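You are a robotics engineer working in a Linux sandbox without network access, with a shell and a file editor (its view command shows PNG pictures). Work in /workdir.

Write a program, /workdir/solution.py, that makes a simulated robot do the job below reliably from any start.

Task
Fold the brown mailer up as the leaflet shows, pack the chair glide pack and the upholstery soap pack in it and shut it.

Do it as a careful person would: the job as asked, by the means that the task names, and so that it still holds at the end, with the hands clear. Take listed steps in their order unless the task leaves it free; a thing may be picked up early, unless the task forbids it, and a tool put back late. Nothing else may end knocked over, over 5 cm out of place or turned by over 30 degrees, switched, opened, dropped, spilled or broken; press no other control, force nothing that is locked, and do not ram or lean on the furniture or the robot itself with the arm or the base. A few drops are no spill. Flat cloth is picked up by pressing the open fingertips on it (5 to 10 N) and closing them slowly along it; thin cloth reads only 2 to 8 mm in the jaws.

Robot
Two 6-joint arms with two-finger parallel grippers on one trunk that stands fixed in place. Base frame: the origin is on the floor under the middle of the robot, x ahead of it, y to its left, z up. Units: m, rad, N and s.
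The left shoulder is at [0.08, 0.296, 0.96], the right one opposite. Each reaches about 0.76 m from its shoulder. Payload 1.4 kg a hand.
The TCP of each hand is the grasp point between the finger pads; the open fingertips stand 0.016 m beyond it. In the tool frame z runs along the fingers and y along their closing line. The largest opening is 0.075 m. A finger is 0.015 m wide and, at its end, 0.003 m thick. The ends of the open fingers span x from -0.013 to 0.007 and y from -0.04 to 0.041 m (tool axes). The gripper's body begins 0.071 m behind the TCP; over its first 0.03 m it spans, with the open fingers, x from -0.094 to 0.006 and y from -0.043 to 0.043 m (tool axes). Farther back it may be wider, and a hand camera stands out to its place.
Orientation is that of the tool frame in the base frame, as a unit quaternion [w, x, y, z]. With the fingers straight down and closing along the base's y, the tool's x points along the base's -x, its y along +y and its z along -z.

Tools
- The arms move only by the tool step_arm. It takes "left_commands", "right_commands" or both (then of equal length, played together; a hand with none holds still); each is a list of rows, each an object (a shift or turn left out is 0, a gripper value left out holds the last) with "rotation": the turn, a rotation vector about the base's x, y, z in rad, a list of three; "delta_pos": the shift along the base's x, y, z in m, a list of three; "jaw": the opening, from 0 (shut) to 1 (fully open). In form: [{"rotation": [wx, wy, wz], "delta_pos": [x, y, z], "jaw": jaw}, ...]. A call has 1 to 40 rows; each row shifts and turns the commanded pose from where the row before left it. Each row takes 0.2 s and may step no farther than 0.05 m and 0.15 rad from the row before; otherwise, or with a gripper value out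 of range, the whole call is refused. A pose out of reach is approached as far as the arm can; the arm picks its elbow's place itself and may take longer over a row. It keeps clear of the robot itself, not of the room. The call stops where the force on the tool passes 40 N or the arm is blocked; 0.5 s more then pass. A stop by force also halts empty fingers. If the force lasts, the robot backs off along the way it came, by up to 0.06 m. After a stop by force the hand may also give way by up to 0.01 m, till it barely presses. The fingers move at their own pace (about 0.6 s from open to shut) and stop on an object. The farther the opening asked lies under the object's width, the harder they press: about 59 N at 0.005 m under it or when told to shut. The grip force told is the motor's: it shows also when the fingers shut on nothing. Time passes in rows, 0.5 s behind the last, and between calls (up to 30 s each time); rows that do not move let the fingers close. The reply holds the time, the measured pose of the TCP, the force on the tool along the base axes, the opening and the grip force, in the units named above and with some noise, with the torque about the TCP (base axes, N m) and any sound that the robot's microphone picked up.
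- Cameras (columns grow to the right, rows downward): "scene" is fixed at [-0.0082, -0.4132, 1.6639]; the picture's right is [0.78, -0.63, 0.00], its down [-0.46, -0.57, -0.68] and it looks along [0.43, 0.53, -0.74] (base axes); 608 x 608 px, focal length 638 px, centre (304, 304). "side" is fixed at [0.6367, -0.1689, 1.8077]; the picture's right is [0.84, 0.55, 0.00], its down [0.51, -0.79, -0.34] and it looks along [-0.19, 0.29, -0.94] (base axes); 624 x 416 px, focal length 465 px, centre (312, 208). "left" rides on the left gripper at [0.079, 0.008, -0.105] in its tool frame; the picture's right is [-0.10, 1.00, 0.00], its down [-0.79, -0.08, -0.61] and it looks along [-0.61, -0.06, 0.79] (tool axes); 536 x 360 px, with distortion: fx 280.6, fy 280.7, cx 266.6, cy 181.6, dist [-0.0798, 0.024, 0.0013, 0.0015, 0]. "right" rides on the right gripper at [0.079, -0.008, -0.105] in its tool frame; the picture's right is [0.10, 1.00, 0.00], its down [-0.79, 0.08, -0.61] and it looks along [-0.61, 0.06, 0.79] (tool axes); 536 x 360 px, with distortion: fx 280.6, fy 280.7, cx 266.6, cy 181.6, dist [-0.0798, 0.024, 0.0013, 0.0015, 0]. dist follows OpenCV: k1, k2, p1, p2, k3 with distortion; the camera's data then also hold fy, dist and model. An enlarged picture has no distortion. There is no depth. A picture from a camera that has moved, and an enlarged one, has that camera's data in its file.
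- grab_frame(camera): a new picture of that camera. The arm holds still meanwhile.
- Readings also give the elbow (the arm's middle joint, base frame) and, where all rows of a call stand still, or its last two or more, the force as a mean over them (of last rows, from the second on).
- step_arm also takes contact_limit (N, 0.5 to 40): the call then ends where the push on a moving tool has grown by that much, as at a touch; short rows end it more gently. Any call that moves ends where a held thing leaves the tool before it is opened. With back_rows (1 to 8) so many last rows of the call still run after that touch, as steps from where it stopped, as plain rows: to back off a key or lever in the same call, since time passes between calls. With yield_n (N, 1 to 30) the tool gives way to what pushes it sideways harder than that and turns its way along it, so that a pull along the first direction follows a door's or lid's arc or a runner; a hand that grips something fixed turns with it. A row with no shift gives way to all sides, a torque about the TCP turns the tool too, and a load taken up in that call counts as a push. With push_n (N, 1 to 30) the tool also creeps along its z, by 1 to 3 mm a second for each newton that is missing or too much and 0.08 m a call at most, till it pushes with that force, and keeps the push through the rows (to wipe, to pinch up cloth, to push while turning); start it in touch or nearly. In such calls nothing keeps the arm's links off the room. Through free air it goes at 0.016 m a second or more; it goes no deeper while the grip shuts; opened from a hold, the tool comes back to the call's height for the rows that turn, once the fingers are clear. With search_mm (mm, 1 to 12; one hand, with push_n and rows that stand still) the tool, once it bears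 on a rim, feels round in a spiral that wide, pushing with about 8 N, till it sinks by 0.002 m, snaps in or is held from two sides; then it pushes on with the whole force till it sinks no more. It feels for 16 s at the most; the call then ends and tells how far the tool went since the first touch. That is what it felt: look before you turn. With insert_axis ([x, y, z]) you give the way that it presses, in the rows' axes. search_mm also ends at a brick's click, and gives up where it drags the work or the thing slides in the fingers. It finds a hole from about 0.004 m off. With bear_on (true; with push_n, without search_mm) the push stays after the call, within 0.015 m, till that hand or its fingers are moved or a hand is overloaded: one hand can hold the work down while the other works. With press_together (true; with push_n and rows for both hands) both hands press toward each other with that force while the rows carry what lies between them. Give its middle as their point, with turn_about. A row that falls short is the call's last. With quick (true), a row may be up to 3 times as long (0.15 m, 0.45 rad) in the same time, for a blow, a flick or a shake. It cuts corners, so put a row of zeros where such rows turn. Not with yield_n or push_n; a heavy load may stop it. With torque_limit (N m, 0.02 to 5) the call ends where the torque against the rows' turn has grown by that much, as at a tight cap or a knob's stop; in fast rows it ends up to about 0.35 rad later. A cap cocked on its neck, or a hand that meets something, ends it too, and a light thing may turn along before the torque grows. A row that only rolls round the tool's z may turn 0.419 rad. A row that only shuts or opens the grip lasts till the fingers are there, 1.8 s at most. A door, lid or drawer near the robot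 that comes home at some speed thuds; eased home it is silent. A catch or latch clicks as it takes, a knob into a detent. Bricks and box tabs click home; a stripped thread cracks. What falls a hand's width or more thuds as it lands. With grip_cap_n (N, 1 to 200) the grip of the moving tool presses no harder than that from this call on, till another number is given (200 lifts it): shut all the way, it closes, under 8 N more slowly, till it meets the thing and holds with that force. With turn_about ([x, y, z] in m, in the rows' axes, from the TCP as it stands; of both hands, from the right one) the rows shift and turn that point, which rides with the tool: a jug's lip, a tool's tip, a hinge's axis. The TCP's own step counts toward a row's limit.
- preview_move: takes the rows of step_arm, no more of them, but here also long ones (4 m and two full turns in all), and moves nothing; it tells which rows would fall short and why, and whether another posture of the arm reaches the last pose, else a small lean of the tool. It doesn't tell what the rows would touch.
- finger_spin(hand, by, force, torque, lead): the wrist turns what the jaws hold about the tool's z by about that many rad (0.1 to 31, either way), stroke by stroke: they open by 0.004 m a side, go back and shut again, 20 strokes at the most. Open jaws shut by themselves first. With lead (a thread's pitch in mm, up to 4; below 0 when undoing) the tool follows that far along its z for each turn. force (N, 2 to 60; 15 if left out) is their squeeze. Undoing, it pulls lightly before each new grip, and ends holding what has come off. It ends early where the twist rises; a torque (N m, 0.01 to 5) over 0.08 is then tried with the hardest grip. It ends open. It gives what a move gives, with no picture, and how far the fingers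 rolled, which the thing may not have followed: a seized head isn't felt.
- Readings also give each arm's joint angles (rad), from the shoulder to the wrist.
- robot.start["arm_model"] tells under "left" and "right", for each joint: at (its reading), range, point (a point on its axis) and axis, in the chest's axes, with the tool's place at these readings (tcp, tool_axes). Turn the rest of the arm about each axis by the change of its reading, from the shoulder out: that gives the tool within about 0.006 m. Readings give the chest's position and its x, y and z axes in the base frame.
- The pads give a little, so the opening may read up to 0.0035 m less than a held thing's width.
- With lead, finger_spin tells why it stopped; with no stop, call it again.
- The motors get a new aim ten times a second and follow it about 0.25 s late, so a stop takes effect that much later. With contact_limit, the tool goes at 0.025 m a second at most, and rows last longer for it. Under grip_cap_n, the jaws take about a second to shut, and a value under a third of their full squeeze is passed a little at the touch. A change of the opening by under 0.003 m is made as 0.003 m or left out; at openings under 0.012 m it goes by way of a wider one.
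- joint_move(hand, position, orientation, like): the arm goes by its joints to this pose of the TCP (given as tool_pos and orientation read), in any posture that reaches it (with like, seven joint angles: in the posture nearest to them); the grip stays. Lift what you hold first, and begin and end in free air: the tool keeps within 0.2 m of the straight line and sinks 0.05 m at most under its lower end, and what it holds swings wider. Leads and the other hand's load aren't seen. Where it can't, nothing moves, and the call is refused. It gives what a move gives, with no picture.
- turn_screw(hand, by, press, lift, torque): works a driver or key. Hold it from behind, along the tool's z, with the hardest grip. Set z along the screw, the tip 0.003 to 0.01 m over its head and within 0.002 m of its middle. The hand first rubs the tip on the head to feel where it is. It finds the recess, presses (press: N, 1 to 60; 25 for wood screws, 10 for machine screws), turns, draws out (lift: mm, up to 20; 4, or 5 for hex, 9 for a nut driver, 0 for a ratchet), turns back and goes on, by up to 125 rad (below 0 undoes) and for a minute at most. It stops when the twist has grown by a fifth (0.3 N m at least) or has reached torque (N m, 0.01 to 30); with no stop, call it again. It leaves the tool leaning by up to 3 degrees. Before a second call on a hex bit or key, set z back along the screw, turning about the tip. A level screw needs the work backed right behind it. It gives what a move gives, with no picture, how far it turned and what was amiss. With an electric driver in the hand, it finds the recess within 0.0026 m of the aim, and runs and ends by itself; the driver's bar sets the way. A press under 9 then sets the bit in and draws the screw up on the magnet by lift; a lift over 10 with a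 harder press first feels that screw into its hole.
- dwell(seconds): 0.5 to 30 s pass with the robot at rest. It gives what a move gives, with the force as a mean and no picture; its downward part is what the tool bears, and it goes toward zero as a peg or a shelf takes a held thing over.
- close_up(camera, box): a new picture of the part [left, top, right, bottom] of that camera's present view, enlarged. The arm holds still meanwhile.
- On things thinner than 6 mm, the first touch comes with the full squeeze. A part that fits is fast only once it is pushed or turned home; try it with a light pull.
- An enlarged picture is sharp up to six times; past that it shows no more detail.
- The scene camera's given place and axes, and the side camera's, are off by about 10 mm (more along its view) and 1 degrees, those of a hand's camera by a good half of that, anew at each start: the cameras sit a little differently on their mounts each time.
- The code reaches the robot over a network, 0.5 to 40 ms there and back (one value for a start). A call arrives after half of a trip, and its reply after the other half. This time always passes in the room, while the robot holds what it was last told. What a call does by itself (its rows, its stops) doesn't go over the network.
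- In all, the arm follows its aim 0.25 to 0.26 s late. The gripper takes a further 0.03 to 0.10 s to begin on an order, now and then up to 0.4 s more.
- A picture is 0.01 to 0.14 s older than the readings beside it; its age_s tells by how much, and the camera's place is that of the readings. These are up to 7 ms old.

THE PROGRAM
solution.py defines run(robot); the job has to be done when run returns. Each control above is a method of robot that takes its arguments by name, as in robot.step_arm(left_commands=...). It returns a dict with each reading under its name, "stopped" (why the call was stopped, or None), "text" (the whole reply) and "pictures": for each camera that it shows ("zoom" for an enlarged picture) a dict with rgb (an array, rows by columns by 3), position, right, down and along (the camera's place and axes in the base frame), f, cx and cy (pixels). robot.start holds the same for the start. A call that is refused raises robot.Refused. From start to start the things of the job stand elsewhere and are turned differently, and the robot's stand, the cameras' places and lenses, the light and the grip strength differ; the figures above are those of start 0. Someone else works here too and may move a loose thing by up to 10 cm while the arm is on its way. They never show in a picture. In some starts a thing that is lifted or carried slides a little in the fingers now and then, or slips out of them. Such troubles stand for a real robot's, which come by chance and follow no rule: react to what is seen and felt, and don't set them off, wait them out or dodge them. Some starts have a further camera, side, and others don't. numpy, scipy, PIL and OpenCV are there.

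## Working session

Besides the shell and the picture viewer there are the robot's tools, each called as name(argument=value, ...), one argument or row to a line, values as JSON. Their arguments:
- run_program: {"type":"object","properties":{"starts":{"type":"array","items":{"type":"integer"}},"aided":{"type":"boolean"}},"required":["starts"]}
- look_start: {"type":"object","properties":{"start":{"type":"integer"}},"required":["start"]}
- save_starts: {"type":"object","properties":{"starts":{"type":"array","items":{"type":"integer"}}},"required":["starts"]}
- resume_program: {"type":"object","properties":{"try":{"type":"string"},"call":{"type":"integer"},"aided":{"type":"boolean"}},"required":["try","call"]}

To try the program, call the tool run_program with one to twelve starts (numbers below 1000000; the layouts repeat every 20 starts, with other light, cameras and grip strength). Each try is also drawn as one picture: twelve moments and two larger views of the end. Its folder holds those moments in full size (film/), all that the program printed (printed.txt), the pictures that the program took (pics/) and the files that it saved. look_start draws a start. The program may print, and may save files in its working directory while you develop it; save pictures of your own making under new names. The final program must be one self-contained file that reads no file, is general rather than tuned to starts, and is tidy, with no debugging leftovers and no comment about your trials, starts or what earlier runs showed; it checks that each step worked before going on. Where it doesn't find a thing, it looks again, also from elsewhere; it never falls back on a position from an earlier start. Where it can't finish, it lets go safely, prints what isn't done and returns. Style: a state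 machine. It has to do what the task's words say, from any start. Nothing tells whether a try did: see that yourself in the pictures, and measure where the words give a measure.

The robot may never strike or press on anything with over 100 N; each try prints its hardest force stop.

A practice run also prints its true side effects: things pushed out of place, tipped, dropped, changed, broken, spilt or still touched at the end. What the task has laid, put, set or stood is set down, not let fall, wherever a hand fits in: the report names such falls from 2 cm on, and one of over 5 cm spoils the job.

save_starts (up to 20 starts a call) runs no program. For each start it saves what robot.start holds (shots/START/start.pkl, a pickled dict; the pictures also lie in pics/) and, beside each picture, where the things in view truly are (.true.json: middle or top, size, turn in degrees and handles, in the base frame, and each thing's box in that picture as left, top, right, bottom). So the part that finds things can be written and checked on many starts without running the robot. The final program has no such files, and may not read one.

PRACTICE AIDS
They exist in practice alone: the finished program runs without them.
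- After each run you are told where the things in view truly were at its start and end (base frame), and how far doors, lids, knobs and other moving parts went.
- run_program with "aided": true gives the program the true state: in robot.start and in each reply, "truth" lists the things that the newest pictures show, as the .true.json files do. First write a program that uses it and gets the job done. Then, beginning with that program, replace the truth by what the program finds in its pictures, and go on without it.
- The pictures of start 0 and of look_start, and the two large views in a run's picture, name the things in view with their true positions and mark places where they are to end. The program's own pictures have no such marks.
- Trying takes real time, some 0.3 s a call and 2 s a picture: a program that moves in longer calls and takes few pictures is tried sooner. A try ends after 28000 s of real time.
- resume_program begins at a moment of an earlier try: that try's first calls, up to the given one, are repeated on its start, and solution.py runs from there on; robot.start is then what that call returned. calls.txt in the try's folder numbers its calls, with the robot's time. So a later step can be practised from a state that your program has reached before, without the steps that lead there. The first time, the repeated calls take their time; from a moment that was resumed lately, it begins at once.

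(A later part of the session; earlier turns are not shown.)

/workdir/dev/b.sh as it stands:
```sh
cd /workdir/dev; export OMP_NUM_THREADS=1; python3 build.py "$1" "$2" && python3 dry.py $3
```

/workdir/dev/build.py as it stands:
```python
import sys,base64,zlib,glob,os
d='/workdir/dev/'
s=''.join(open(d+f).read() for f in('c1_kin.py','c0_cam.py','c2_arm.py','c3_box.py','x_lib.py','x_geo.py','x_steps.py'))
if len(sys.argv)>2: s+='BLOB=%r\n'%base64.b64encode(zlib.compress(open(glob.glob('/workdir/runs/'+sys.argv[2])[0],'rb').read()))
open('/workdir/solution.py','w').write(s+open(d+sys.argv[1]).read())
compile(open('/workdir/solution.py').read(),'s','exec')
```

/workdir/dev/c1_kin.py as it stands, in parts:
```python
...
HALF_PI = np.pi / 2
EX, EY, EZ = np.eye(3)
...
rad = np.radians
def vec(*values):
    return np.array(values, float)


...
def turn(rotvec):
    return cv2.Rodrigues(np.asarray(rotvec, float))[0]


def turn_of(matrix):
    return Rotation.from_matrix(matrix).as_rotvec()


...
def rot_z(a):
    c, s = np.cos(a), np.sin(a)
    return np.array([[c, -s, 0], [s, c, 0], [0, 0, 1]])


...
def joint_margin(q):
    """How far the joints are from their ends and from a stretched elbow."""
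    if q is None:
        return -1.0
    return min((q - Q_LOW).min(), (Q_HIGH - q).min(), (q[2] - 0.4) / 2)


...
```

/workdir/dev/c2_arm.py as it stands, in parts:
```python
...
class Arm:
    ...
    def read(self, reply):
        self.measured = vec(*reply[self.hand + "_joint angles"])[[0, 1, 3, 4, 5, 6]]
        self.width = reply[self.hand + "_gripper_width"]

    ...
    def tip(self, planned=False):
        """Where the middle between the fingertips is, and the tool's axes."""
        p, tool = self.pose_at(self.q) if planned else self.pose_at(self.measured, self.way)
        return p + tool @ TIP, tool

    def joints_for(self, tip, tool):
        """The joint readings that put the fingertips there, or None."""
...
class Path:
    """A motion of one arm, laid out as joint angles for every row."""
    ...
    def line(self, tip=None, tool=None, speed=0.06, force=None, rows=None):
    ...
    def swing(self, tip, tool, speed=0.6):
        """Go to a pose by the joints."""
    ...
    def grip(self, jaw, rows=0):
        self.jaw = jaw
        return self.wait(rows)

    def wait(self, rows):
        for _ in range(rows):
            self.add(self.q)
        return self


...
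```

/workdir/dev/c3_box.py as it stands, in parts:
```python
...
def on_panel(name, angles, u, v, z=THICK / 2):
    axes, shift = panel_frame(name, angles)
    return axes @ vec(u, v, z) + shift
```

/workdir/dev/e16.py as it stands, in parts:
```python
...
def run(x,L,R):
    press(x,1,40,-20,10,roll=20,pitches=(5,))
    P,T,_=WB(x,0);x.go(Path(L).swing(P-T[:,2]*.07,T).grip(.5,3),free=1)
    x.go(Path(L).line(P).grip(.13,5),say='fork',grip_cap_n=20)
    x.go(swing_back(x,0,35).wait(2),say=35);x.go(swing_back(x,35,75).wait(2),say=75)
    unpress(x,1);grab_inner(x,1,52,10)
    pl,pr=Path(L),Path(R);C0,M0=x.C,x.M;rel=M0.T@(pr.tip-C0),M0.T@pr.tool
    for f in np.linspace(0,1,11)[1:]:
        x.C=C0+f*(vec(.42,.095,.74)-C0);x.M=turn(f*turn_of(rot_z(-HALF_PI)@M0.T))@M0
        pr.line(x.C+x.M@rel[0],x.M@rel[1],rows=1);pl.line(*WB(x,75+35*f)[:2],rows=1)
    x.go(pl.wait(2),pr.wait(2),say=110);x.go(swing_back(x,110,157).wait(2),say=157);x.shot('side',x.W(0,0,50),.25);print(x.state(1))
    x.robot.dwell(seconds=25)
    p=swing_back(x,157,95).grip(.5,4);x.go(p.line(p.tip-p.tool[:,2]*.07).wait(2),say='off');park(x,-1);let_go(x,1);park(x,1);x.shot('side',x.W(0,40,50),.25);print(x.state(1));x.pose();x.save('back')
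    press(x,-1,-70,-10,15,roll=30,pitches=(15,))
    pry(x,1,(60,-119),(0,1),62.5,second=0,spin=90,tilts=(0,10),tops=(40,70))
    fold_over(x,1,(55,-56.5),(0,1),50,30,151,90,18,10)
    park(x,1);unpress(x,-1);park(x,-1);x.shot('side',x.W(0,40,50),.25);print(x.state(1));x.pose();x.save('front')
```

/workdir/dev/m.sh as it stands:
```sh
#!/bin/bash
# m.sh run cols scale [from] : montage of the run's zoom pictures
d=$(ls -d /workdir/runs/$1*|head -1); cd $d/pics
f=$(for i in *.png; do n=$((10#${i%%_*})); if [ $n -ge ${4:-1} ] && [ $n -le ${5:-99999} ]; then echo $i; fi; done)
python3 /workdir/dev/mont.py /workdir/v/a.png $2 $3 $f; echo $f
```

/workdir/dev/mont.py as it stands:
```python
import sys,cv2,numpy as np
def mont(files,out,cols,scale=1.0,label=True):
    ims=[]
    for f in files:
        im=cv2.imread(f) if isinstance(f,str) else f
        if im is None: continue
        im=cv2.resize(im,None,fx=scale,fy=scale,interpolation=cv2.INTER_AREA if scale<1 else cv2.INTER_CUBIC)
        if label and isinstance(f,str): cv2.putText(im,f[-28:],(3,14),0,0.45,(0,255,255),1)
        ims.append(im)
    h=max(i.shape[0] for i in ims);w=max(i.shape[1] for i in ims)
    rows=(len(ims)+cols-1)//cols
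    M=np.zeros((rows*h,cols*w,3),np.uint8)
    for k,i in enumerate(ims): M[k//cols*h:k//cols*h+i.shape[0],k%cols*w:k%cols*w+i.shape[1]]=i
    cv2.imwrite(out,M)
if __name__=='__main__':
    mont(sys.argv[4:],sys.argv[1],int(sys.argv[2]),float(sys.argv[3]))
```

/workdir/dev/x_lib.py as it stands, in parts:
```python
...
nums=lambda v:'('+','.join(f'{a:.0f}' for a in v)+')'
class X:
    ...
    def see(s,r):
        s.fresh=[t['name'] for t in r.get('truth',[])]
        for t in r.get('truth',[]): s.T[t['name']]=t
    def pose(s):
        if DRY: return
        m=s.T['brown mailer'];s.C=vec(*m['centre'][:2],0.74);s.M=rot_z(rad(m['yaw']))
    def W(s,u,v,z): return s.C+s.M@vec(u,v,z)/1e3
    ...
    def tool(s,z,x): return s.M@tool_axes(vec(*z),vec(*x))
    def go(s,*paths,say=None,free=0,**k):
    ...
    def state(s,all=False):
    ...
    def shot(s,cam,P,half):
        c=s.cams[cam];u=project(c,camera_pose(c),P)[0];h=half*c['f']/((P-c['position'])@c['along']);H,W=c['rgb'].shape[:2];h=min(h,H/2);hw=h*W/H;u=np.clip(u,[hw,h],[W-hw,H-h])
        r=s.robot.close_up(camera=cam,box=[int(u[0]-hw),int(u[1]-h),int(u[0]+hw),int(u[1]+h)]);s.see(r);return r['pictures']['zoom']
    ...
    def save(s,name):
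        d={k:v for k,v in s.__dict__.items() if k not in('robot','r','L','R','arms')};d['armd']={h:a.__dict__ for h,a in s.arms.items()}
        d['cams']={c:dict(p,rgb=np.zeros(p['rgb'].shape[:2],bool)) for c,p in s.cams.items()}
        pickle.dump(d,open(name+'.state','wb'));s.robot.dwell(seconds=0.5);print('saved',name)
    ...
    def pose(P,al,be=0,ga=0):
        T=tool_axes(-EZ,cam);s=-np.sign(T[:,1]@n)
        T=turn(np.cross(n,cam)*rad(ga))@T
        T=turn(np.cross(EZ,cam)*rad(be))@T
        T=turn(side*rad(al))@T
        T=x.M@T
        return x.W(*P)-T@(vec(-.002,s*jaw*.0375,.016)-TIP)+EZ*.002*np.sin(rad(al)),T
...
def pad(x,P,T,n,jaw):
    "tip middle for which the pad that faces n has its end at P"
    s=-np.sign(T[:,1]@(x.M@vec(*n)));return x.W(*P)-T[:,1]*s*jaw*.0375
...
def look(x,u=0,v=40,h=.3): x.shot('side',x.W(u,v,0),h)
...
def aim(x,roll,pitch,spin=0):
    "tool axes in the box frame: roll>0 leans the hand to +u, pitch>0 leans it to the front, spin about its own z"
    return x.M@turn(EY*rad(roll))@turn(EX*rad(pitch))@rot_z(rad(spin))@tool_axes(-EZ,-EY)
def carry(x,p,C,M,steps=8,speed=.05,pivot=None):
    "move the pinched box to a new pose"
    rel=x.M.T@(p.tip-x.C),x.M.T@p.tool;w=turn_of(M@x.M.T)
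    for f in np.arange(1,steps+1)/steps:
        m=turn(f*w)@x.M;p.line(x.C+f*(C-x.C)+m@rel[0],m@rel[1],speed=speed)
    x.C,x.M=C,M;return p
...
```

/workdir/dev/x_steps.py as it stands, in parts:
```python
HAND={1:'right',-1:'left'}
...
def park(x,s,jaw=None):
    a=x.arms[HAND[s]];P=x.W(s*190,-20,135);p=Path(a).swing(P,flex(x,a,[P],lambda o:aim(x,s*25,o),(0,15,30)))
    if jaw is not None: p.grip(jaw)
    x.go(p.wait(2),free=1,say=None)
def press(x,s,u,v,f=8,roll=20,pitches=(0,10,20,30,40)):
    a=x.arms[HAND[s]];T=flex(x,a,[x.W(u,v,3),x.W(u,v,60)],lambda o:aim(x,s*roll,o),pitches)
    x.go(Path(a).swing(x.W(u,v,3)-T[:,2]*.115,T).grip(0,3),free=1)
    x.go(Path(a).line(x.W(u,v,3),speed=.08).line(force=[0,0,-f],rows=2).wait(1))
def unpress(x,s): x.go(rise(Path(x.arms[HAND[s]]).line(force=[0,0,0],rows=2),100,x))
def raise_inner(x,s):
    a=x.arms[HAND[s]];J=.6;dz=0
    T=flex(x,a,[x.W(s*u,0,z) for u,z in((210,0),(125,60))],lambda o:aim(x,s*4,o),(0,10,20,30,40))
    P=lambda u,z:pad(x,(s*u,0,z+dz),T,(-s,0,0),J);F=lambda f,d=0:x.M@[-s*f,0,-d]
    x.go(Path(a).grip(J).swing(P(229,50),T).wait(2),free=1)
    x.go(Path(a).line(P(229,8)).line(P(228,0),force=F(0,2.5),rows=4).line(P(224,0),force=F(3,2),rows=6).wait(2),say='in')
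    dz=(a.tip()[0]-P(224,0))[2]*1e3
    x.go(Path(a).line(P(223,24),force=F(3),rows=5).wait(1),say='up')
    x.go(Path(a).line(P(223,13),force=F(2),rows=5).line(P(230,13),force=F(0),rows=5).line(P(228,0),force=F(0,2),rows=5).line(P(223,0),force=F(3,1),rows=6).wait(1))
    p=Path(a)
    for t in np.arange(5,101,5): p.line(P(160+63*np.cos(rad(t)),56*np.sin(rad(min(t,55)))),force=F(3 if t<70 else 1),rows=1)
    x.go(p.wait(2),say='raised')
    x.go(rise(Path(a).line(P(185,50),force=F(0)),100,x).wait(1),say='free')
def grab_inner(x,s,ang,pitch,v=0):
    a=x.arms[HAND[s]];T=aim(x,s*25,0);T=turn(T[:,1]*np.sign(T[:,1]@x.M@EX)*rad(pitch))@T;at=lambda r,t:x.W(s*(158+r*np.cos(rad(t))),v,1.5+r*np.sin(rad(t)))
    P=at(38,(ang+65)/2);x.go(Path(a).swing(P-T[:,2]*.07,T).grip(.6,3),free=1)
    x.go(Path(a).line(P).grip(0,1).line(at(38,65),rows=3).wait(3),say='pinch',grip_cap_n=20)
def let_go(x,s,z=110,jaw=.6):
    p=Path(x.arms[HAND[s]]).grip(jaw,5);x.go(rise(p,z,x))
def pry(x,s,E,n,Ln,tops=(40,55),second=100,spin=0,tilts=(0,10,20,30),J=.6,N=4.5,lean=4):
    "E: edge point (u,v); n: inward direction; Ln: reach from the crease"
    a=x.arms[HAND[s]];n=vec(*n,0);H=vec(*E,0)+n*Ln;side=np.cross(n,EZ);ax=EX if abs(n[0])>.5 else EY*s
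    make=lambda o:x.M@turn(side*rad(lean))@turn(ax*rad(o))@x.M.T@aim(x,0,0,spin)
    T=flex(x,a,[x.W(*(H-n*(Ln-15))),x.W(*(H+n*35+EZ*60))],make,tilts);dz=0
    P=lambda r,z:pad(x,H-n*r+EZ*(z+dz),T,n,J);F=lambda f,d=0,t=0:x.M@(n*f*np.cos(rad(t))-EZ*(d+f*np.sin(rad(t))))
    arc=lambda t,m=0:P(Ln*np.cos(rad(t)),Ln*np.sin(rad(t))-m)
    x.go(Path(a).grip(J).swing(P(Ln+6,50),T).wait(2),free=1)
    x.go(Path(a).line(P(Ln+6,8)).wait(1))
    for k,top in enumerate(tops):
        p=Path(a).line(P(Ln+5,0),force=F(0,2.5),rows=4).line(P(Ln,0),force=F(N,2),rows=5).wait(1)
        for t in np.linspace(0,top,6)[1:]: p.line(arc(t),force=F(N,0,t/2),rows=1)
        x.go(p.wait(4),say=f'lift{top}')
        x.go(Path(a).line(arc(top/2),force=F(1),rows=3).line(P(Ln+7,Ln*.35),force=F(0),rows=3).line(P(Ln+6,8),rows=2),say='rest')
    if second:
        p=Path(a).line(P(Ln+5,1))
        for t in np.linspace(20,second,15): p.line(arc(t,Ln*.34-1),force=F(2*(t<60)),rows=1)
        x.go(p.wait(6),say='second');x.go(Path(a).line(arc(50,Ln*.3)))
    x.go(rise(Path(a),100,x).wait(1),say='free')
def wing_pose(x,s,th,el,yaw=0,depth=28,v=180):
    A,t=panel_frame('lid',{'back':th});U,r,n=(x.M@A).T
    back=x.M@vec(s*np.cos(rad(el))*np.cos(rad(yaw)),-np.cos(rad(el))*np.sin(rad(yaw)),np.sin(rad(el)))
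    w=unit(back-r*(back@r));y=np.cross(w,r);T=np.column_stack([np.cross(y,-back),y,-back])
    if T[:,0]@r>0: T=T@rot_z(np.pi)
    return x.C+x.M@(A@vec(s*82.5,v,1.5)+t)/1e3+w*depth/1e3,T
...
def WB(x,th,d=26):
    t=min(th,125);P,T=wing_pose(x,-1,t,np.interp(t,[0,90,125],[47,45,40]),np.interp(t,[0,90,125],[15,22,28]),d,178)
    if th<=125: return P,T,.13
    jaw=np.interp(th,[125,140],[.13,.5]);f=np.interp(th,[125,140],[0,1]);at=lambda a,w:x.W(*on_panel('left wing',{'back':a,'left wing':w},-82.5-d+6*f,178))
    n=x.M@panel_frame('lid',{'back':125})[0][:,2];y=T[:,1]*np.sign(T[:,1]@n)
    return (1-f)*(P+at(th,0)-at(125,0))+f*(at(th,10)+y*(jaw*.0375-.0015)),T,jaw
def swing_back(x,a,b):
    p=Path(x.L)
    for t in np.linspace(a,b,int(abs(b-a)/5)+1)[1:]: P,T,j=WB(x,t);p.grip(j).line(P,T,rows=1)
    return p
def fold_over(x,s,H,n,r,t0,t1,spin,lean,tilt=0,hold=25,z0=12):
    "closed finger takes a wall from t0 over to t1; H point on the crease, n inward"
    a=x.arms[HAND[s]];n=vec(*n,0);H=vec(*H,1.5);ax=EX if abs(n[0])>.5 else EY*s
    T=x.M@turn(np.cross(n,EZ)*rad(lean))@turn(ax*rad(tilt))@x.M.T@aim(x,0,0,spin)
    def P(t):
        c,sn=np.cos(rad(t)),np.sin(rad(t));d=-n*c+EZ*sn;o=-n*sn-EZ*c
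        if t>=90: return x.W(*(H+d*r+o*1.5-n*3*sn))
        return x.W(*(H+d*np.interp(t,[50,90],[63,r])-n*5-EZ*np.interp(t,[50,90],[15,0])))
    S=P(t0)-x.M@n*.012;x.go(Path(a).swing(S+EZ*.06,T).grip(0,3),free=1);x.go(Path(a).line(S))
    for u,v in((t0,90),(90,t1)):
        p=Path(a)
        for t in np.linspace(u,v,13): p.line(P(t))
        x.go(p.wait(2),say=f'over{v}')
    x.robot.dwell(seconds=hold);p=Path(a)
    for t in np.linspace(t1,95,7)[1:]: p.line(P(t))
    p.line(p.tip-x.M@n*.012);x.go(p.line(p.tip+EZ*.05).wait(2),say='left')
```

```bash
cd /workdir; python3 - <<'E'
s=open('dev/x_steps.py').read()
s=s.replace("if th<=125: return P,T,.13","if th<=125: return P,T,0").replace("jaw=np.interp(th,[125,140],[.13,.5])","jaw=np.interp(th,[125,140],[.2,.5])")
s=s.replace("""rows=5).wait(1)
        for t in np.linspace(0,top""","""rows=5).wait(1)
        if k==0: x.go(p.wait(1),say='in');print(np.degrees(turn_of(x.M.T@a.tip()[1]@aim(x,0,0,spin).T@x.M)).round(1));p=Path(a)
        for t in np.linspace(0,top""").replace("N=4.5,lean=4","N=4.5,lean=7")
open('dev/x_steps.py','w').write(s)
s=open('dev/e16.py').read()
s=s.replace(".grip(.13,5),say='fork',grip_cap_n=20",".grip(0,7),say='pinch',grip_cap_n=3")
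s=s.replace("x.go(swing_back(x,110,157).wait(2),say=157)","x.go(swing_back(x,110,125).grip(.2,5),say=125);x.go(swing_back(x,125,157).wait(2),say=157)")
s=s.replace("p=swing_back(x,157,95).grip(.5,4);","p=swing_back(x,157,140);p.line(*WB(x,95)[:2],rows=8);")
s=s.replace("press(x,-1,-70,-10,15,roll=30,pitches=(15,))","press(x,-1,-45,-5,20,roll=35,pitches=(15,))").replace("(60,-119)","(45,-119)").replace("tilts=(0,10)","tilts=(10,)").replace("(55,-56.5)","(50,-56.5)").replace(",90,18,10",",90,18,20")
open('dev/e16.py','w').write(s)
E
dev/b.sh e16.py '037*/wing.state'
```

```text
dry ok 148 s
```

resume_program(
  try="037_start9",
  call=105,
  aided=true,
)

```text
start 9: the program ran to its end; ended at 425 s after 41 calls; force stops 0; side effects: none; picture: runs/039_start9/film.png
truly, at the start (base frame, m): brown mailer middle [0.471, 0.198, 0.742], turned -90.0 degrees; chair glide pack middle [0.703, -0.254, 0.749], turned -159.0 degrees; brown mailer inside top [0.475, 0.198, 0.743], turned -90.0 degrees; upholstery soap pack middle [0.686, -0.116, 0.749], turned -6.0 degrees; green cloth middle [0.403, 0.527, 0.763], its own corners [[0.314, 0.554, 0.742], [0.399, 0.488, 0.741], [0.333, 0.481, 0.747], [0.495, 0.652, 0.745]], 22% lying open; brown mailer left front ear middle [0.385, 0.313, 0.742], turned to -0.0 degrees (shut 90.0, open 0.0); brown mailer left inner wall middle [0.472, 0.392, 0.741], turned to 0.0 degrees (shut 90.0, open 0.0); white tray middle [0.435, -0.235, 0.752], turned -90.0 degrees; brown mailer left wall top middle [0.471, 0.357, 0.742], turned to 0.0 degrees (shut 90.0, open 0.0); teal lint roller middle [0.55, 0.455, 0.832], turned -90.0 degrees; brown mailer left outer wall middle [0.471, 0.323, 0.742], turned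 to -0.0 degrees (shut 90.0, open 0.0); sticky roll middle [0.55, 0.555, 0.79], turned -90.0 degrees; brown mailer front wall middle [0.383, 0.198, 0.742], turned to 0.0 degrees (shut 90.0, open 0.0); brown mailer left back ear middle [0.558, 0.312, 0.742], turned to 0.0 degrees (shut 90.0, open 0.0); clear cover middle [0.635, 0.525, 0.8], turned -90.0 degrees
truly, at the end (base frame, m): brown mailer middle [0.41, 0.092, 0.741], turned -91.0 degrees; chair glide pack middle [0.703, -0.254, 0.749], turned -159.0 degrees; brown mailer inside top [0.414, 0.092, 0.743], turned -91.0 degrees; upholstery soap pack middle [0.686, -0.116, 0.749], turned -6.0 degrees; brown mailer right inner wall middle [0.408, -0.088, 0.771], turned to 6.7 degrees (shut 90.0, open 0.0); brown mailer left inner wall middle [0.413, 0.278, 0.764], turned to 3.5 degrees (shut 90.0, open 0.0); brown mailer left wall top middle [0.412, 0.251, 0.744], turned to 33.7 degrees (shut 90.0, open 0.0); brown mailer right wall top middle [0.409, -0.067, 0.744], turned to 44.8 degrees (shut 90.0, open 0.0); brown mailer left outer wall middle [0.412, 0.217, 0.742], turned to 0.1 degrees (shut 90.0, open 0.0); brown mailer right outer wall middle [0.409, -0.033, 0.742], turned to 0.4 degrees (shut 90.0, open 0.0); brown mailer left back ear middle [0.487, 0.206, 0.765], turned to 0.1 degrees (shut 90.0, open 0.0); brown mailer left lid wing middle [0.534, 0.193, 0.841], turned to 28.4 degrees (shut 90.0, open 0.0); brown mailer left front ear middle [0.325, 0.208, 0.742], turned to 0.2 degrees (shut 90.0, open 0.0); brown mailer right back ear middle [0.485, -0.024, 0.765], turned to -0.3 degrees (shut 90.0, open 0.0); brown mailer right front ear middle [0.322, -0.022, 0.742], turned to 1.2 degrees (shut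 90.0, open 0.0); brown mailer right lid wing middle [0.54, -0.015, 0.834], turned to 0.2 degrees (shut 90.0, open 0.0)
truly, parts that move: brown mailer left front ear turns from 90 (shut) to 0 (open) degrees: -0 at the start, -0 to 0.3 on the way, 0.2 at the end; brown mailer left inner wall turns from 90 (shut) to 0 (open) degrees: 0 at the start, 0 to 3.7 on the way, 3.5 at the end; brown mailer left wall top turns from 90 (shut) to 0 (open) degrees: 0 at the start, 0 to 34 on the way, 33.7 at the end; brown mailer left outer wall turns from 90 (shut) to 0 (open) degrees: -0 at the start, -0 to 0.2 on the way, 0.1 at the end; brown mailer front wall turns from 90 (shut) to 0 (open) degrees: 0 at the start, 0 to 2.3 on the way, 0 at the end; brown mailer left back ear turns from 90 (shut) to 0 (open) degrees: 0 at the start, 0 to 0.1 on the way, 0.1 at the end; brown mailer left lid wing turns from 90 (shut) to 0 (open) degrees: 40.6 at the start, 8.3 to 48.1 on the way, 28.4 at the end; brown mailer right inner wall turns from 90 (shut) to 0 (open) degrees: 6.7 at the start, 6.7 to 9.7 on the way, 6.7 at the end
pinch l (-99,177,20) d(0,-1,-1) lw=47
35 l (-104,145,79) d(-4,-0,-8) box[-2. -1.  4.] y1 t2 F=2 B=22 L=8 lw=48
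75 l (-112,75,117) d(-8,1,-5) box[-3. -1.  4.] y1 t2 B=64 lw=35
pinch r (173,1,37) d(-1,1,1) box[-0. -3.  7.] y0 t4 F=178 B=65 rt=54 ri=10
110 l (-111,14,117) d(-2,1,2) r (175,-10,34) d(1,-10,-2) box[  2. -16.   5.] y0 t2 F=0 B=97 L=11 rfe=1 ro=1 rt=56 ri=9 lw=8
125 l (-110,-9,105) d(-1,2,2) box[  3. -15.   3.] y0 t1 B=109 L=9 ro=0 lw=13
157 l (-106,-71,36) d(-2,-0,-0) box[  3. -14.   3.] y0 t1 F=1 B=54
box[  3. -14.   3.] y0 t1 F=1 B=54 rfe=1 lt=34 rt=56 li=4 ri=8
off l (-153,18,170) d(0,-1,-1) box[  2. -11.   3.] y-1 t1 F=0 lw=28
box[  2. -11.   1.] y-1 t0 F=1 B=51 rfe=1 lt=34 rt=45 li=4 ri=7 lw=28
saved back
in r (49,-97,2) d(4,-1,-1) F=0
[6.9 9.  0.4]
lift40 r (42,-62,47) d(-3,21,4) 
rest r (47,-100,11) d(2,2,0) 
lift70 r (46,-37,60) d(1,18,-1) 
rest r (47,-101,11) d(2,2,1) 
free r (62,-110,100) d(1,4,0) L=0
over90 r (49,-62,52) d(-1,-1,0) 
over151 r (50,-17,26) d(0,-2,-1) 
left r (51,-68,99) d(1,0,-2) 
B=51 rfe=1 lt=34 rt=45 li=4 ri=7 lw=28
saved front
```

```bash
cd /workdir; cat > dev/k1.py <<'E'
@guarded
def run(x,L,R):
    x.M=rot_z(-HALF_PI)
    for cx,cy in((.40,.095),(.40,.245)):
      x.C=vec(cx,cy,.74)
      for el,yaw in((40,0),(40,20),(40,40),(25,20)):
        print(cy,el,yaw,end=': ')
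        for th in(45,90,125,160):
            q=R.joints_for(*wing_pose(x,1,th,el,yaw));print(th,None if q is None else nums(np.degrees(q[3:])),f'{joint_margin(q):.2f}',end='; ')
        print()
E
dev/b.sh k1.py '039*/back.state' v; grep dwell runs/039*/calls.txt|tail -4
```

```text
dry ok 0 s
0.095 40 0: 45 (42,45,-10) 0.27; 90 (23,47,-55) 0.63; 125 (4,50,-90) 0.48; 160 (-21,52,-117) 0.02; 
0.095 40 20: 45 (10,56,7) 0.54; 90 (-1,61,-29) 0.79; 125 (-17,67,-70) 0.69; 160 (-43,72,-104) 0.25; 
0.095 40 40: 45 (-6,74,17) 0.67; 90 (-11,80,-10) 0.86; 125 (-25,88,-51) 0.62; 160 (-49,95,-97) 0.37; 
0.095 25 20: 45 (-19,46,13) 0.66; 90 (-30,52,-23) 0.84; 125 (-50,59,-56) 0.48; 160 (-84,66,-92) 0.08; 
0.245 40 0: 45 None -1.00; 90 (21,55,-37) 0.41; 125 (1,60,-73) 0.66; 160 (-20,64,-100) 0.32; 
0.245 40 20: 45 (17,66,20) 0.27; 90 (3,72,-17) 0.56; 125 (-12,79,-58) 0.74; 160 (-31,84,-92) 0.45; 
0.245 40 40: 45 (5,85,27) 0.40; 90 (-2,92,1) 0.60; 125 (-13,99,-42) 0.73; 160 (-29,105,-88) 0.52; 
0.245 25 20: 45 (-16,59,25) 0.47; 90 (-27,67,-12) 0.71; 125 (-43,76,-47) 0.79; 160 (-63,82,-83) 0.44; 


119 327.6 s dwell
125 341.7 s dwell
140 410.6 s dwell
146 425.0 s dwell
```

```bash
cd /workdir; python3 - <<'E'
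s=open('dev/x_steps.py').read()
a=s.index("def WB(");b=s.index("def fold_over")
s=s[:a]+'''def WB(x,s,th):
    if s<0: return wing_pose(x,-1,th,np.interp(th,[0,112],[47,45]),15,26,180)
    return wing_pose(x,1,th,np.interp(th,[55,160],[30,33]),np.interp(th,[55,100,160],[5,10,30]),22,182)
def swing_back(x,s,a,b):
    p=Path(x.arms[HAND[s]])
    for t in np.linspace(a,b,int(abs(b-a)/5)+1)[1:]: p.line(*WB(x,s,t),rows=1)
    return p
def take_wing(x,s,th):
    a=x.arms[HAND[s]];P,T=WB(x,s,th)
    if s>0: P=x.W(*on_panel('right wing',{'back':th,'right wing':8},104.5,182))
    x.go(Path(a).swing(P-T[:,2]*.07,T).grip(.7,3),free=1)
    x.go(Path(a).line(P).grip(0,4).line(WB(x,s,th)[0],rows=3).wait(2),say='pinch',grip_cap_n=3)
def drop_wing(x,s,a,b):
    p=swing_back(x,s,a,b).grip(.7,5);x.go(p.line(p.tip-p.tool[:,2]*.07).wait(2),say='off',grip_cap_n=20)
'''+s[b:]
s=s.replace("roll=20,pitches=(0,10,20,30,40)):","roll=20,pitches=(0,10,20,30,40),spin=0):").replace("lambda o:aim(x,s*roll,o),pitches)","lambda o:aim(x,s*roll,o,s*spin),pitches)")
open('dev/x_steps.py','w').write(s)
E
cat > dev/e16.py <<'E'
@guarded
def run(x,L,R):
    press(x,1,45,-35,15,roll=10,pitches=(12,),spin=90)
    take_wing(x,-1,0)
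    for a,b in((0,60),(60,112)): x.go(swing_back(x,-1,a,b).wait(2),say=b,ang={'back':b})
    x.robot.dwell(seconds=20);drop_wing(x,-1,112,65);unpress(x,1);park(x,1);park(x,-1);look(x);print(x.state(1));x.pose()
    grab_inner(x,-1,38,-10);x.go(carry(x,Path(L),vec(.41,.095,.74),rot_z(-HALF_PI)).wait(2),say='moved');x.save('half');x.pose()
    take_wing(x,1,56)
    for a,b in((56,110),(110,160)): x.go(swing_back(x,1,a,b).wait(2),say=b)
    x.robot.dwell(seconds=25);drop_wing(x,1,160,95);park(x,1)
    x.go(carry(x,Path(L),vec(.45,.095,.74),rot_z(-HALF_PI)).wait(2),say='moved');let_go(x,-1);park(x,-1)
    x.shot('side',x.W(0,40,50),.25);print(x.state(1));x.pose();x.save('back')
    press(x,-1,-45,-5,20,roll=35,pitches=(15,))
    pry(x,1,(45,-119),(0,1),62.5,second=0,spin=90,tilts=(10,),tops=(40,70))
    fold_over(x,1,(50,-56.5),(0,1),50,30,151,90,18,20)
    park(x,1);unpress(x,-1);park(x,-1);x.shot('side',x.W(0,40,50),.25);print(x.state(1));x.pose();x.save('front')
E
dev/b.sh e16.py '037*/wing.state'
```

```text
dry ok 198 s
60: lb:left wing=12 lf:left wing=8
112: lf:left wing=8 rb:lid=0 rb:tuck=2 rb:right wing=9
```

```bash
cd /workdir; sed -i 's/(60,112)/(60,104)/; s/drop_wing(x,-1,112,65)/drop_wing(x,-1,104,62)/; s/take_wing(x,1,56)/take_wing(x,1,52)/; s/(56,110)/(52,110)/' dev/e16.py; dev/b.sh e16.py '037*/wing.state'
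```

```text
dry ok 197 s
60: lb:left wing=12 lf:left wing=8
104: lf:left wing=8
```

resume_program(
  try="037_start9",
  call=105,
  aided=true,
)

```text
start 9: the program ran to its end; ended at 480 s after 49 calls; force stops 0; side effects: none; picture: runs/040_start9/film.png
truly, at the start (base frame, m): brown mailer middle [0.471, 0.198, 0.742], turned -90.0 degrees; chair glide pack middle [0.703, -0.254, 0.749], turned -159.0 degrees; brown mailer inside top [0.475, 0.198, 0.743], turned -90.0 degrees; upholstery soap pack middle [0.686, -0.116, 0.749], turned -6.0 degrees; green cloth middle [0.403, 0.527, 0.763], its own corners [[0.314, 0.554, 0.742], [0.399, 0.488, 0.741], [0.333, 0.481, 0.747], [0.495, 0.652, 0.745]], 22% lying open; brown mailer left front ear middle [0.385, 0.313, 0.742], turned to -0.0 degrees (shut 90.0, open 0.0); brown mailer left inner wall middle [0.472, 0.392, 0.741], turned to 0.0 degrees (shut 90.0, open 0.0); white tray middle [0.435, -0.235, 0.752], turned -90.0 degrees; brown mailer left wall top middle [0.471, 0.357, 0.742], turned to 0.0 degrees (shut 90.0, open 0.0); teal lint roller middle [0.55, 0.455, 0.832], turned -90.0 degrees; brown mailer left outer wall middle [0.471, 0.323, 0.742], turned to -0.0 degrees (shut 90.0, open 0.0); sticky roll middle [0.55, 0.555, 0.79], turned -90.0 degrees; brown mailer front wall middle [0.383, 0.198, 0.742], turned to 0.0 degrees (shut 90.0, open 0.0); brown mailer left back ear middle [0.558, 0.312, 0.742], turned to 0.0 degrees (shut 90.0, open 0.0); clear cover middle [0.635, 0.525, 0.8], turned -90.0 degrees
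truly, at the end (base frame, m): brown mailer middle [0.454, 0.081, 0.741], turned -93.0 degrees; chair glide pack middle [0.703, -0.254, 0.749], turned -159.0 degrees; brown mailer inside top [0.458, 0.08, 0.743], turned -93.0 degrees; upholstery soap pack middle [0.686, -0.116, 0.749], turned -6.0 degrees; brown mailer right inner wall middle [0.443, -0.1, 0.77], turned to 6.4 degrees (shut 90.0, open 0.0); brown mailer right lid wing middle [0.528, -0.029, 0.857], turned to -0.6 degrees (shut 90.0, open 0.0); brown mailer left inner wall middle [0.465, 0.267, 0.765], turned to 3.7 degrees (shut 90.0, open 0.0); brown mailer right wall top middle [0.444, -0.078, 0.744], turned to 43.8 degrees (shut 90.0, open 0.0); brown mailer left lid wing middle [0.53, 0.179, 0.858], turned to 27.0 degrees (shut 90.0, open 0.0); brown mailer left wall top middle [0.464, 0.24, 0.744], turned to 34.0 degrees (shut 90.0, open 0.0); brown mailer right back ear middle [0.512, -0.038, 0.77], turned to -1.1 degrees (shut 90.0, open 0.0); brown mailer right outer wall middle [0.446, -0.044, 0.742], turned to 0.1 degrees (shut 90.0, open 0.0); brown mailer left outer wall middle [0.462, 0.205, 0.742], turned to 0.2 degrees (shut 90.0, open 0.0); brown mailer right front ear middle [0.361, -0.029, 0.742], turned to 0.3 degrees (shut 90.0, open 0.0); brown mailer left front ear middle [0.374, 0.201, 0.742], turned to 1.2 degrees (shut 90.0, open 0.0); brown mailer left back ear middle [0.526, 0.191, 0.77], turned to -1.1 degrees (shut 90.0, open 0.0)
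truly, parts that move: brown mailer left front ear turns from 90 (shut) to 0 (open) degrees: -0 at the start, -0 to 1.4 on the way, 1.2 at the end; brown mailer left inner wall turns from 90 (shut) to 0 (open) degrees: 0 at the start, 0 to 11.5 on the way, 3.7 at the end; brown mailer left wall top turns from 90 (shut) to 0 (open) degrees: 0 at the start, 0 to 53.9 on the way, 34 at the end; brown mailer left outer wall turns from 90 (shut) to 0 (open) degrees: -0 at the start, -0.1 to 0.9 on the way, 0.2 at the end; brown mailer front wall turns from 90 (shut) to 0 (open) degrees: 0 at the start, 0 to 5.5 on the way, 0.7 at the end; brown mailer left back ear turns from 90 (shut) to 0 (open) degrees: 0 at the start, -8 to 0.1 on the way, -1.1 at the end; brown mailer left lid wing turns from 90 (shut) to 0 (open) degrees: 40.6 at the start, 5.2 to 47.1 on the way, 27 at the end; brown mailer right inner wall turns from 90 (shut) to 0 (open) degrees: 6.7 at the start, 6.4 to 6.7 on the way, 6.4 at the end
pinch l (-101,180,22) d(-1,0,1) lw=47
60 l (-108,110,114) d(-5,6,-2) box[-1.  1.  7.] y0 t5 F=6 B=41 L=10 ro=1 lw=40
104 l (-118,32,121) d(-10,6,0) box[-1.  1.  6.] y0 t4 F=4 B=93 L=7 lw=6
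off l (-150,87,168) d(0,-1,0) box[0. 2. 1.] y-1 t0 F=1 B=50 lw=27
box[0. 2. 1.] y-1 t0 F=1 B=49 lt=34 rt=45 li=4 ri=7 lw=27
pinch l (-168,-2,43) d(6,-2,7) box[12.   1.2  1. ] y1 t0 B=48 ro=0 lt=50 li=12
moved l (-170,-5,43) d(4,-5,7) box[ 8. -5.  2.] y0 t0 lt=52 li=10
saved half
pinch r (113,142,107) d(11,15,1) box[-1.  1.  3.] y1 t1 L=2 rw=13
110 r (116,24,123) d(11,10,3) box[-2.  2.  2.] y0 t0 B=102 L=8 lfe=1 lt=54 rw=4
160 r (110,-41,68) d(8,17,14) box[-3.  4.  1.] y1 t0 B=139 lbe=-5 rbe=-5 rw=-12
off r (162,35,163) d(-1,2,1) box[-3.  4.  2.] y1 t0 B=83 lbe=-1 rbe=-1 rw=-0
moved l (-178,-3,44) d(4,-8,8) 
box[ 2. -0.  1.] y0 t0 F=1 B=83 lfe=1 lbe=-1 rbe=-1 lt=34 rt=44 li=4 ri=6 lw=27
saved back
in r (50,-97,4) d(5,-0,1) box[12.  1.  1.] y-4 t0 B=74
[6.6 9.2 0.3]
lift40 r (42,-61,47) d(-3,21,4) box[11.  2.  1.] y-4 t0
rest r (48,-100,11) d(3,3,1) box[11.  2.  1.] y-4 t0
lift70 r (47,-38,61) d(2,17,-1) box[11.  2.  1.] y-3 t0
rest r (48,-101,12) d(3,2,1) box[11.  2.  1.] y-3 t0
free r (62,-111,100) d(1,2,-0) box[11.  2.  1.] y-3 t0
over90 r (49,-62,52) d(-1,-1,-0) box[11.  2.  1.] y-3 t0
over151 r (50,-17,26) d(0,-2,-1) box[11.  2.  1.] y-3 t0
left r (51,-69,99) d(1,-0,-3) box[11.  2.  1.] y-3 t0
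box[12.  4.  1.] y-3 t0 B=74 lfe=1 lbe=-1 rbe=-1 lt=34 rt=44 li=4 ri=6 lw=27
saved front
```

```bash
cd /workdir; cat > dev/e17.py <<'E'
@guarded
def run(x,L,R):
    park(x,1);park(x,-1)
    press(x,1,45,30,20,roll=30,pitches=(10,20))
    a=L;s=-1;n=EY;Ln=62.5;H=vec(-45,-56.5,0);J=.6
    for lean,N,top in((7,8,25),(7,2.5,25),(3,2.5,25),(3,4.5,25),(12,4.5,25),(0,4.5,25)):
        J=.6 if lean>3 else 1
        T=x.M@turn(EX*rad(lean))@x.M.T@aim(x,0,0,-90)
        P=lambda r,z:pad(x,H-n*r+EZ*z,T,n,J);F=lambda f,d=0,t=0:x.M@(n*f*np.cos(rad(t))-EZ*(d+f*np.sin(rad(t))))
        arc=lambda t,m=0:P(Ln*np.cos(rad(t)),Ln*np.sin(rad(t))-m)
        x.go(Path(a).grip(J).line(force=F(0)).swing(P(Ln+8,40),T).wait(2),free=1)
        x.go(Path(a).line(P(Ln+6,8)).line(P(Ln+5,0),force=F(0,3),rows=4).wait(1),say=f'{lean},{N} down')
        x.go(Path(a).line(P(Ln,0),force=F(N,3),rows=5).wait(2),say='in')
        if lean==7 and N==8: x.see(x.robot.close_up(camera='left',box=[120,120,330,260]))
        p=Path(a)
        for t in np.linspace(0,top,4)[1:]: p.line(arc(t),force=F(N,0,t/2),rows=1)
        x.go(p,say='lift')
        x.go(Path(a).line(P(Ln+7,Ln*.45),force=F(0),rows=3),say='rest')
E
dev/b.sh e17.py '019*/cal.state'
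```

```text
dry ok 61 s
7,8 down: hands=-2
in: hands=-2
lift: hands=2
rest: hands=10
None: hands=11
7,2.5 down: hands=-2
in: hands=-2
lift: hands=2
rest: hands=10
None: hands=10
3,2.5 down: hands=-3
in: hands=-3
lift: hands=-2
rest: hands=1
None: hands=5
3,4.5 down: hands=-3
in: hands=-3
lift: hands=-2
rest: hands=1
None: hands=5
12,4.5 down: hands=-1
in: hands=-1
lift: hands=3
rest: hands=11
None: hands=5
0,4.5 down: hands=-4
in: hands=-6
lift: hands=-7
rest: hands=-3
```

resume_program(
  try="019_start9",
  call=36,
  aided=true,
)

```text
start 9: the program ran to its end; ended at 104 s after 5 calls; force stops 0; side effects: mailer is still touched; picture: runs/041_start9/film.png
truly, at the start (base frame, m): brown mailer middle [0.471, 0.198, 0.742], turned -90.0 degrees; chair glide pack middle [0.703, -0.254, 0.749], turned -159.0 degrees; brown mailer inside top [0.475, 0.198, 0.743], turned -90.0 degrees; upholstery soap pack middle [0.686, -0.116, 0.749], turned -6.0 degrees; green cloth middle [0.403, 0.527, 0.763], its own corners [[0.314, 0.554, 0.742], [0.399, 0.488, 0.741], [0.333, 0.481, 0.747], [0.495, 0.652, 0.745]], 22% lying open; brown mailer left front ear middle [0.385, 0.313, 0.742], turned to -0.0 degrees (shut 90.0, open 0.0); brown mailer left inner wall middle [0.472, 0.392, 0.741], turned to 0.0 degrees (shut 90.0, open 0.0); white tray middle [0.435, -0.235, 0.752], turned -90.0 degrees; brown mailer left wall top middle [0.471, 0.357, 0.742], turned to 0.0 degrees (shut 90.0, open 0.0); teal lint roller middle [0.55, 0.455, 0.832], turned -90.0 degrees; brown mailer left outer wall middle [0.471, 0.323, 0.742], turned to -0.0 degrees (shut 90.0, open 0.0); sticky roll middle [0.55, 0.555, 0.79], turned -90.0 degrees; brown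 mailer front wall middle [0.383, 0.198, 0.742], turned to 0.0 degrees (shut 90.0, open 0.0); brown mailer left back ear middle [0.558, 0.312, 0.742], turned to 0.0 degrees (shut 90.0, open 0.0); clear cover middle [0.635, 0.525, 0.8], turned -90.0 degrees
truly, at the end (base frame, m): brown mailer middle [0.471, 0.198, 0.741], turned -90.0 degrees; chair glide pack middle [0.703, -0.254, 0.749], turned -159.0 degrees; brown mailer inside top [0.475, 0.198, 0.743], turned -90.0 degrees; upholstery soap pack middle [0.686, -0.116, 0.749], turned -6.0 degrees; brown mailer right outer wall middle [0.47, 0.073, 0.742], turned to 0.0 degrees (shut 90.0, open 0.0); brown mailer back wall middle [0.559, 0.198, 0.742], turned to 0.1 degrees (shut 90.0, open 0.0); brown mailer right back ear middle [0.557, 0.083, 0.742], turned to 0.0 degrees (shut 90.0, open 0.0); brown mailer right wall top middle [0.47, 0.038, 0.742], turned to -0.0 degrees (shut 90.0, open 0.0); brown mailer front wall middle [0.383, 0.198, 0.742], turned to 0.0 degrees (shut 90.0, open 0.0); brown mailer right front ear middle [0.384, 0.083, 0.742], turned to 0.0 degrees (shut 90.0, open 0.0); brown mailer right inner wall middle [0.47, 0.004, 0.742], turned to -0.0 degrees (shut 90.0, open 0.0); brown mailer left inner wall middle [0.472, 0.392, 0.742], turned to 0.0 degrees (shut 90.0, open 0.0); teal lint roller middle [0.55, 0.455, 0.832], turned -90.0 degrees; brown mailer left wall top middle [0.472, 0.358, 0.742], turned to 0.0 degrees (shut 90.0, open 0.0); brown mailer right lid wing middle [0.645, 0.092, 0.742], turned to 0.0 degrees (shut 90.0, open 0.0); brown mailer lid middle [0.645, 0.197, 0.742], turned to 0.0 degrees (shut 90.0, open 0.0)
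truly, parts that move: brown mailer left front ear turns from 90 (shut) to 0 (open) degrees: -0 at the start, -0 to -0 on the way, -0 at the end; brown mailer left inner wall turns from 90 (shut) to 0 (open) degrees: 0 at the start, 0 to 0 on the way, 0 at the end; brown mailer left wall top turns from 90 (shut) to 0 (open) degrees: 0 at the start, 0 to 0 on the way, 0 at the end; brown mailer left outer wall turns from 90 (shut) to 0 (open) degrees: -0 at the start, -0 to -0 on the way, -0 at the end; brown mailer front wall turns from 90 (shut) to 0 (open) degrees: 0 at the start, 0 to 0 on the way, 0 at the end; brown mailer left back ear turns from 90 (shut) to 0 (open) degrees: 0 at the start, 0 to 0 on the way, 0 at the end; brown mailer back wall turns from 90 (shut) to 0 (open) degrees: 0 at the start, 0 to 0.1 on the way, 0.1 at the end; brown mailer right outer wall turns from 90 (shut) to 0 (open) degrees: 0 at the start, 0 to 0 on the way, 0 at the end
UNFINISHED a motion was stopped: stopped in row 13 (right hand): the arm was blocked (hand on something outside); the commanded pose is now the measured one
```

```bash
cd /workdir; sed -i 's/press(x,1,45,30,20,roll=30/press(x,1,55,30,13,roll=25/; s/H=vec(-45,/H=vec(-62,/' dev/e17.py; dev/b.sh e17.py '019*/cal.state'
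```

```text
dry ok 61 s
3,2.5 down: hands=14
in: hands=11
lift: hands=10
rest: hands=14
3,4.5 down: hands=14
in: hands=11
lift: hands=10
rest: hands=14
0,4.5 down: hands=9
in: hands=7
lift: hands=7
rest: hands=10
```

resume_program(
  try="019_start9",
  call=36,
  aided=true,
)

```text
start 9: the program ran to its end; ended at 156 s after 35 calls; force stops 0; side effects: lint stem was pushed out of place; mailer is still touched; picture: runs/042_start9/film.png
truly, at the start (base frame, m): brown mailer middle [0.471, 0.198, 0.742], turned -90.0 degrees; chair glide pack middle [0.703, -0.254, 0.749], turned -159.0 degrees; brown mailer inside top [0.475, 0.198, 0.743], turned -90.0 degrees; upholstery soap pack middle [0.686, -0.116, 0.749], turned -6.0 degrees; green cloth middle [0.403, 0.527, 0.763], its own corners [[0.314, 0.554, 0.742], [0.399, 0.488, 0.741], [0.333, 0.481, 0.747], [0.495, 0.652, 0.745]], 22% lying open; brown mailer left front ear middle [0.385, 0.313, 0.742], turned to -0.0 degrees (shut 90.0, open 0.0); brown mailer left inner wall middle [0.472, 0.392, 0.741], turned to 0.0 degrees (shut 90.0, open 0.0); white tray middle [0.435, -0.235, 0.752], turned -90.0 degrees; brown mailer left wall top middle [0.471, 0.357, 0.742], turned to 0.0 degrees (shut 90.0, open 0.0); teal lint roller middle [0.55, 0.455, 0.832], turned -90.0 degrees; brown mailer left outer wall middle [0.471, 0.323, 0.742], turned to -0.0 degrees (shut 90.0, open 0.0); sticky roll middle [0.55, 0.555, 0.79], turned -90.0 degrees; brown mailer front wall middle [0.383, 0.198, 0.742], turned to 0.0 degrees (shut 90.0, open 0.0); brown mailer left back ear middle [0.558, 0.312, 0.742], turned to 0.0 degrees (shut 90.0, open 0.0); clear cover middle [0.635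, 0.525, 0.8], turned -90.0 degrees
truly, at the end (base frame, m): brown mailer middle [0.475, 0.199, 0.741], turned -92.0 degrees; chair glide pack middle [0.703, -0.254, 0.749], turned -159.0 degrees; brown mailer inside top [0.479, 0.199, 0.743], turned -92.0 degrees; upholstery soap pack middle [0.686, -0.116, 0.749], turned -6.0 degrees; brown mailer right outer wall middle [0.47, 0.074, 0.742], turned to 0.0 degrees (shut 90.0, open 0.0); brown mailer left front ear middle [0.393, 0.317, 0.742], turned to -0.0 degrees (shut 90.0, open 0.0); brown mailer front wall middle [0.388, 0.202, 0.742], turned to 0.6 degrees (shut 90.0, open 0.0); brown mailer right back ear middle [0.557, 0.08, 0.742], turned to 0.1 degrees (shut 90.0, open 0.0); brown mailer back wall middle [0.563, 0.195, 0.741], turned to 0.0 degrees (shut 90.0, open 0.0); brown mailer right wall top middle [0.469, 0.039, 0.742], turned to -0.0 degrees (shut 90.0, open 0.0); brown mailer left outer wall middle [0.48, 0.324, 0.742], turned to 0.0 degrees (shut 90.0, open 0.0); brown mailer right front ear middle [0.384, 0.087, 0.742], turned to 0.0 degrees (shut 90.0, open 0.0); brown mailer right inner wall middle [0.467, 0.005, 0.742], turned to -0.0 degrees (shut 90.0, open 0.0); brown mailer left wall top middle [0.482, 0.359, 0.742], turned to 0.1 degrees (shut 90.0, open 0.0); brown mailer right lid wing middle [0.646, 0.086, 0.742], turned to 0.0 degrees (shut 90.0, open 0.0); brown mailer lid middle [0.65, 0.192, 0.742], turned to -0.0 degrees (shut 90.0, open 0.0)
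truly, parts that move: brown mailer left front ear turns from 90 (shut) to 0 (open) degrees: -0 at the start, -0 to -0 on the way, -0 at the end; brown mailer left inner wall turns from 90 (shut) to 0 (open) degrees: 0 at the start, 0 to 0 on the way, -0 at the end; brown mailer left wall top turns from 90 (shut) to 0 (open) degrees: 0 at the start, 0 to 0.1 on the way, 0.1 at the end; brown mailer left outer wall turns from 90 (shut) to 0 (open) degrees: -0 at the start, -0 to -0 on the way, 0 at the end; brown mailer front wall turns from 90 (shut) to 0 (open) degrees: 0 at the start, 0 to 1.3 on the way, 0.6 at the end; brown mailer left back ear turns from 90 (shut) to 0 (open) degrees: 0 at the start, 0 to 0 on the way, 0 at the end; brown mailer back wall turns from 90 (shut) to 0 (open) degrees: 0 at the start, 0 to 0.1 on the way, 0 at the end; brown mailer right outer wall turns from 90 (shut) to 0 (open) degrees: 0 at the start, 0 to 0 on the way, 0 at the end
7,8 down l (-64,-109,2) d(-2,-7,-1) 
in l (-64,-94,4) d(-2,2,1) 
lift l (-49,-25,57) d(13,66,27) box[-1.  3.  1.] y-2 t0
rest l (-64,-95,33) d(-1,9,2) box[-1.  3.  1.] y-2 t0
7,2.5 down l (-67,-109,2) d(-5,-7,-1) box[-1.  3.  1.] y-2 t0
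in l (-63,-92,4) d(-1,5,1) box[-1.  3.  1.] y-2 t0
lift l (-57,-68,35) d(5,23,6) box[-1.  3.  1.] y-2 t0 F=1
rest l (-63,-96,31) d(-1,8,-0) box[-1.  3.  1.] y-2 t0
3,2.5 down l (-62,-93,1) d(0,-6,-1) box[-1.  3.  1.] y-2 t0
in l (-58,-76,2) d(3,5,-0) box[-1.  3.  1.] y-2 t0
lift l (-54,-53,34) d(8,23,5) box[-1.  4.  1.] y-2 t0
rest l (-61,-85,29) d(1,4,-1) box[-1.  4.  1.] y-2 t0
3,4.5 down l (-62,-93,2) d(0,-7,-0) box[-1.  4.  1.] y-2 t0
in l (-60,-76,3) d(2,5,1) box[-1.  4.  1.] y-2 t0 F=0
lift l (-52,-40,40) d(10,36,12) box[-1.  4.  1.] y-2 t0
rest l (-60,-83,28) d(2,6,-2) box[-1.  4.  1.] y-2 t0
12,4.5 down l (-64,-109,4) d(-2,-7,-1) box[-1.  4.  1.] y-2 t0
in l (-61,-91,6) d(1,6,1) box[-1.  4.  1.] y-2 t0
lift l (-52,-54,44) d(10,37,13) box[-1.  4.  1.] y-2 t0
rest l (-61,-97,33) d(1,7,0) box[-1.  4.  1.] y-2 t0
0,4.5 down l (-61,-90,2) d(1,-4,2) box[-1.  4.  1.] y-2 t0
in l (-59,-75,2) d(3,6,2) box[-1.  4.  1.] y-2 t0
lift l (-54,-40,35) d(9,36,9) box[-1.  4.  1.] y-2 t0
rest l (-61,-84,27) d(1,5,-1) box[-1.  4.  1.] y-2 t0
```

```bash
cd /workdir; dev/m.sh 042 1 1.3 37
```

```text
061_zoom.png
```

View /workdir/v/a.png

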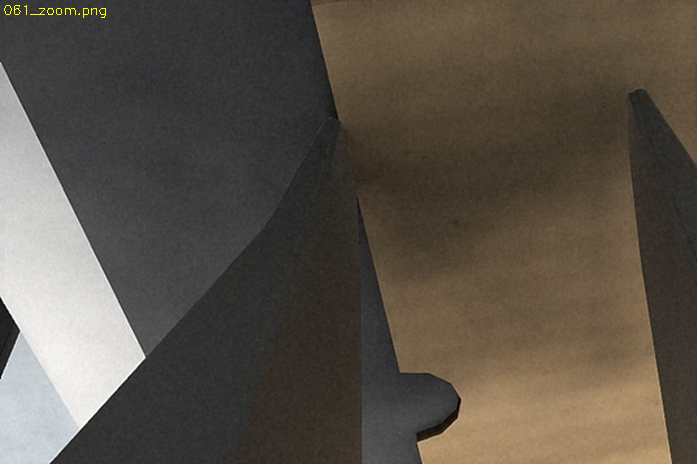

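```bash
cd /workdir; cat > dev/e17.py <<'E'
@guarded
def run(x,L,R):
    park(x,1);P=x.W(-100,-100,130);x.go(Path(L).swing(P,aim(x,0,0,-45)).wait(1),free=1)
    press(x,1,55,30,12,roll=25,pitches=(10,20))
    a=L;s=-1;n=EY;Ln=62.5;H=vec(-62,-56.5,0);J=.6
    for lean,N,D,dz in((7,3,7,0),(7,4.5,9,-4),(12,3,7,-3),(20,3,6,-3),(30,3,5,-3)):
        T=x.M@turn(EX*rad(lean))@x.M.T@aim(x,0,0,-90)
        P=lambda r,z:pad(x,H-n*r+EZ*z,T,n,J);F=lambda f,d=0,t=0:x.M@(n*f*np.cos(rad(t))-EZ*(d+f*np.sin(rad(t))))
        arc=lambda t,m=0:P(Ln*np.cos(rad(t)),Ln*np.sin(rad(t))-m)
        x.go(Path(a).grip(J).line(force=F(0)).swing(P(Ln+8,40),T).wait(2),free=1)
        x.go(Path(a).line(P(Ln+6,8)).line(P(Ln+3,0),force=F(0,2),rows=4).line(P(Ln,0),force=F(N,2),rows=5).wait(2),say=f'{lean},{N} in')
        x.go(Path(a).line(P(Ln,0),force=F(N,D),rows=4).wait(4),say='down')
        p=Path(a).line(force=F(N,3),rows=1)
        for t in(8,16,24): p.line(arc(t,-dz),force=F(N,0,t/2),rows=1)
        x.go(p,say='lift')
        x.go(Path(a).line(P(Ln+7,Ln*.45),force=F(0),rows=3),say='rest')
E
dev/b.sh e17.py '019*/cal.state'
```

```text
dry ok 59 s
```

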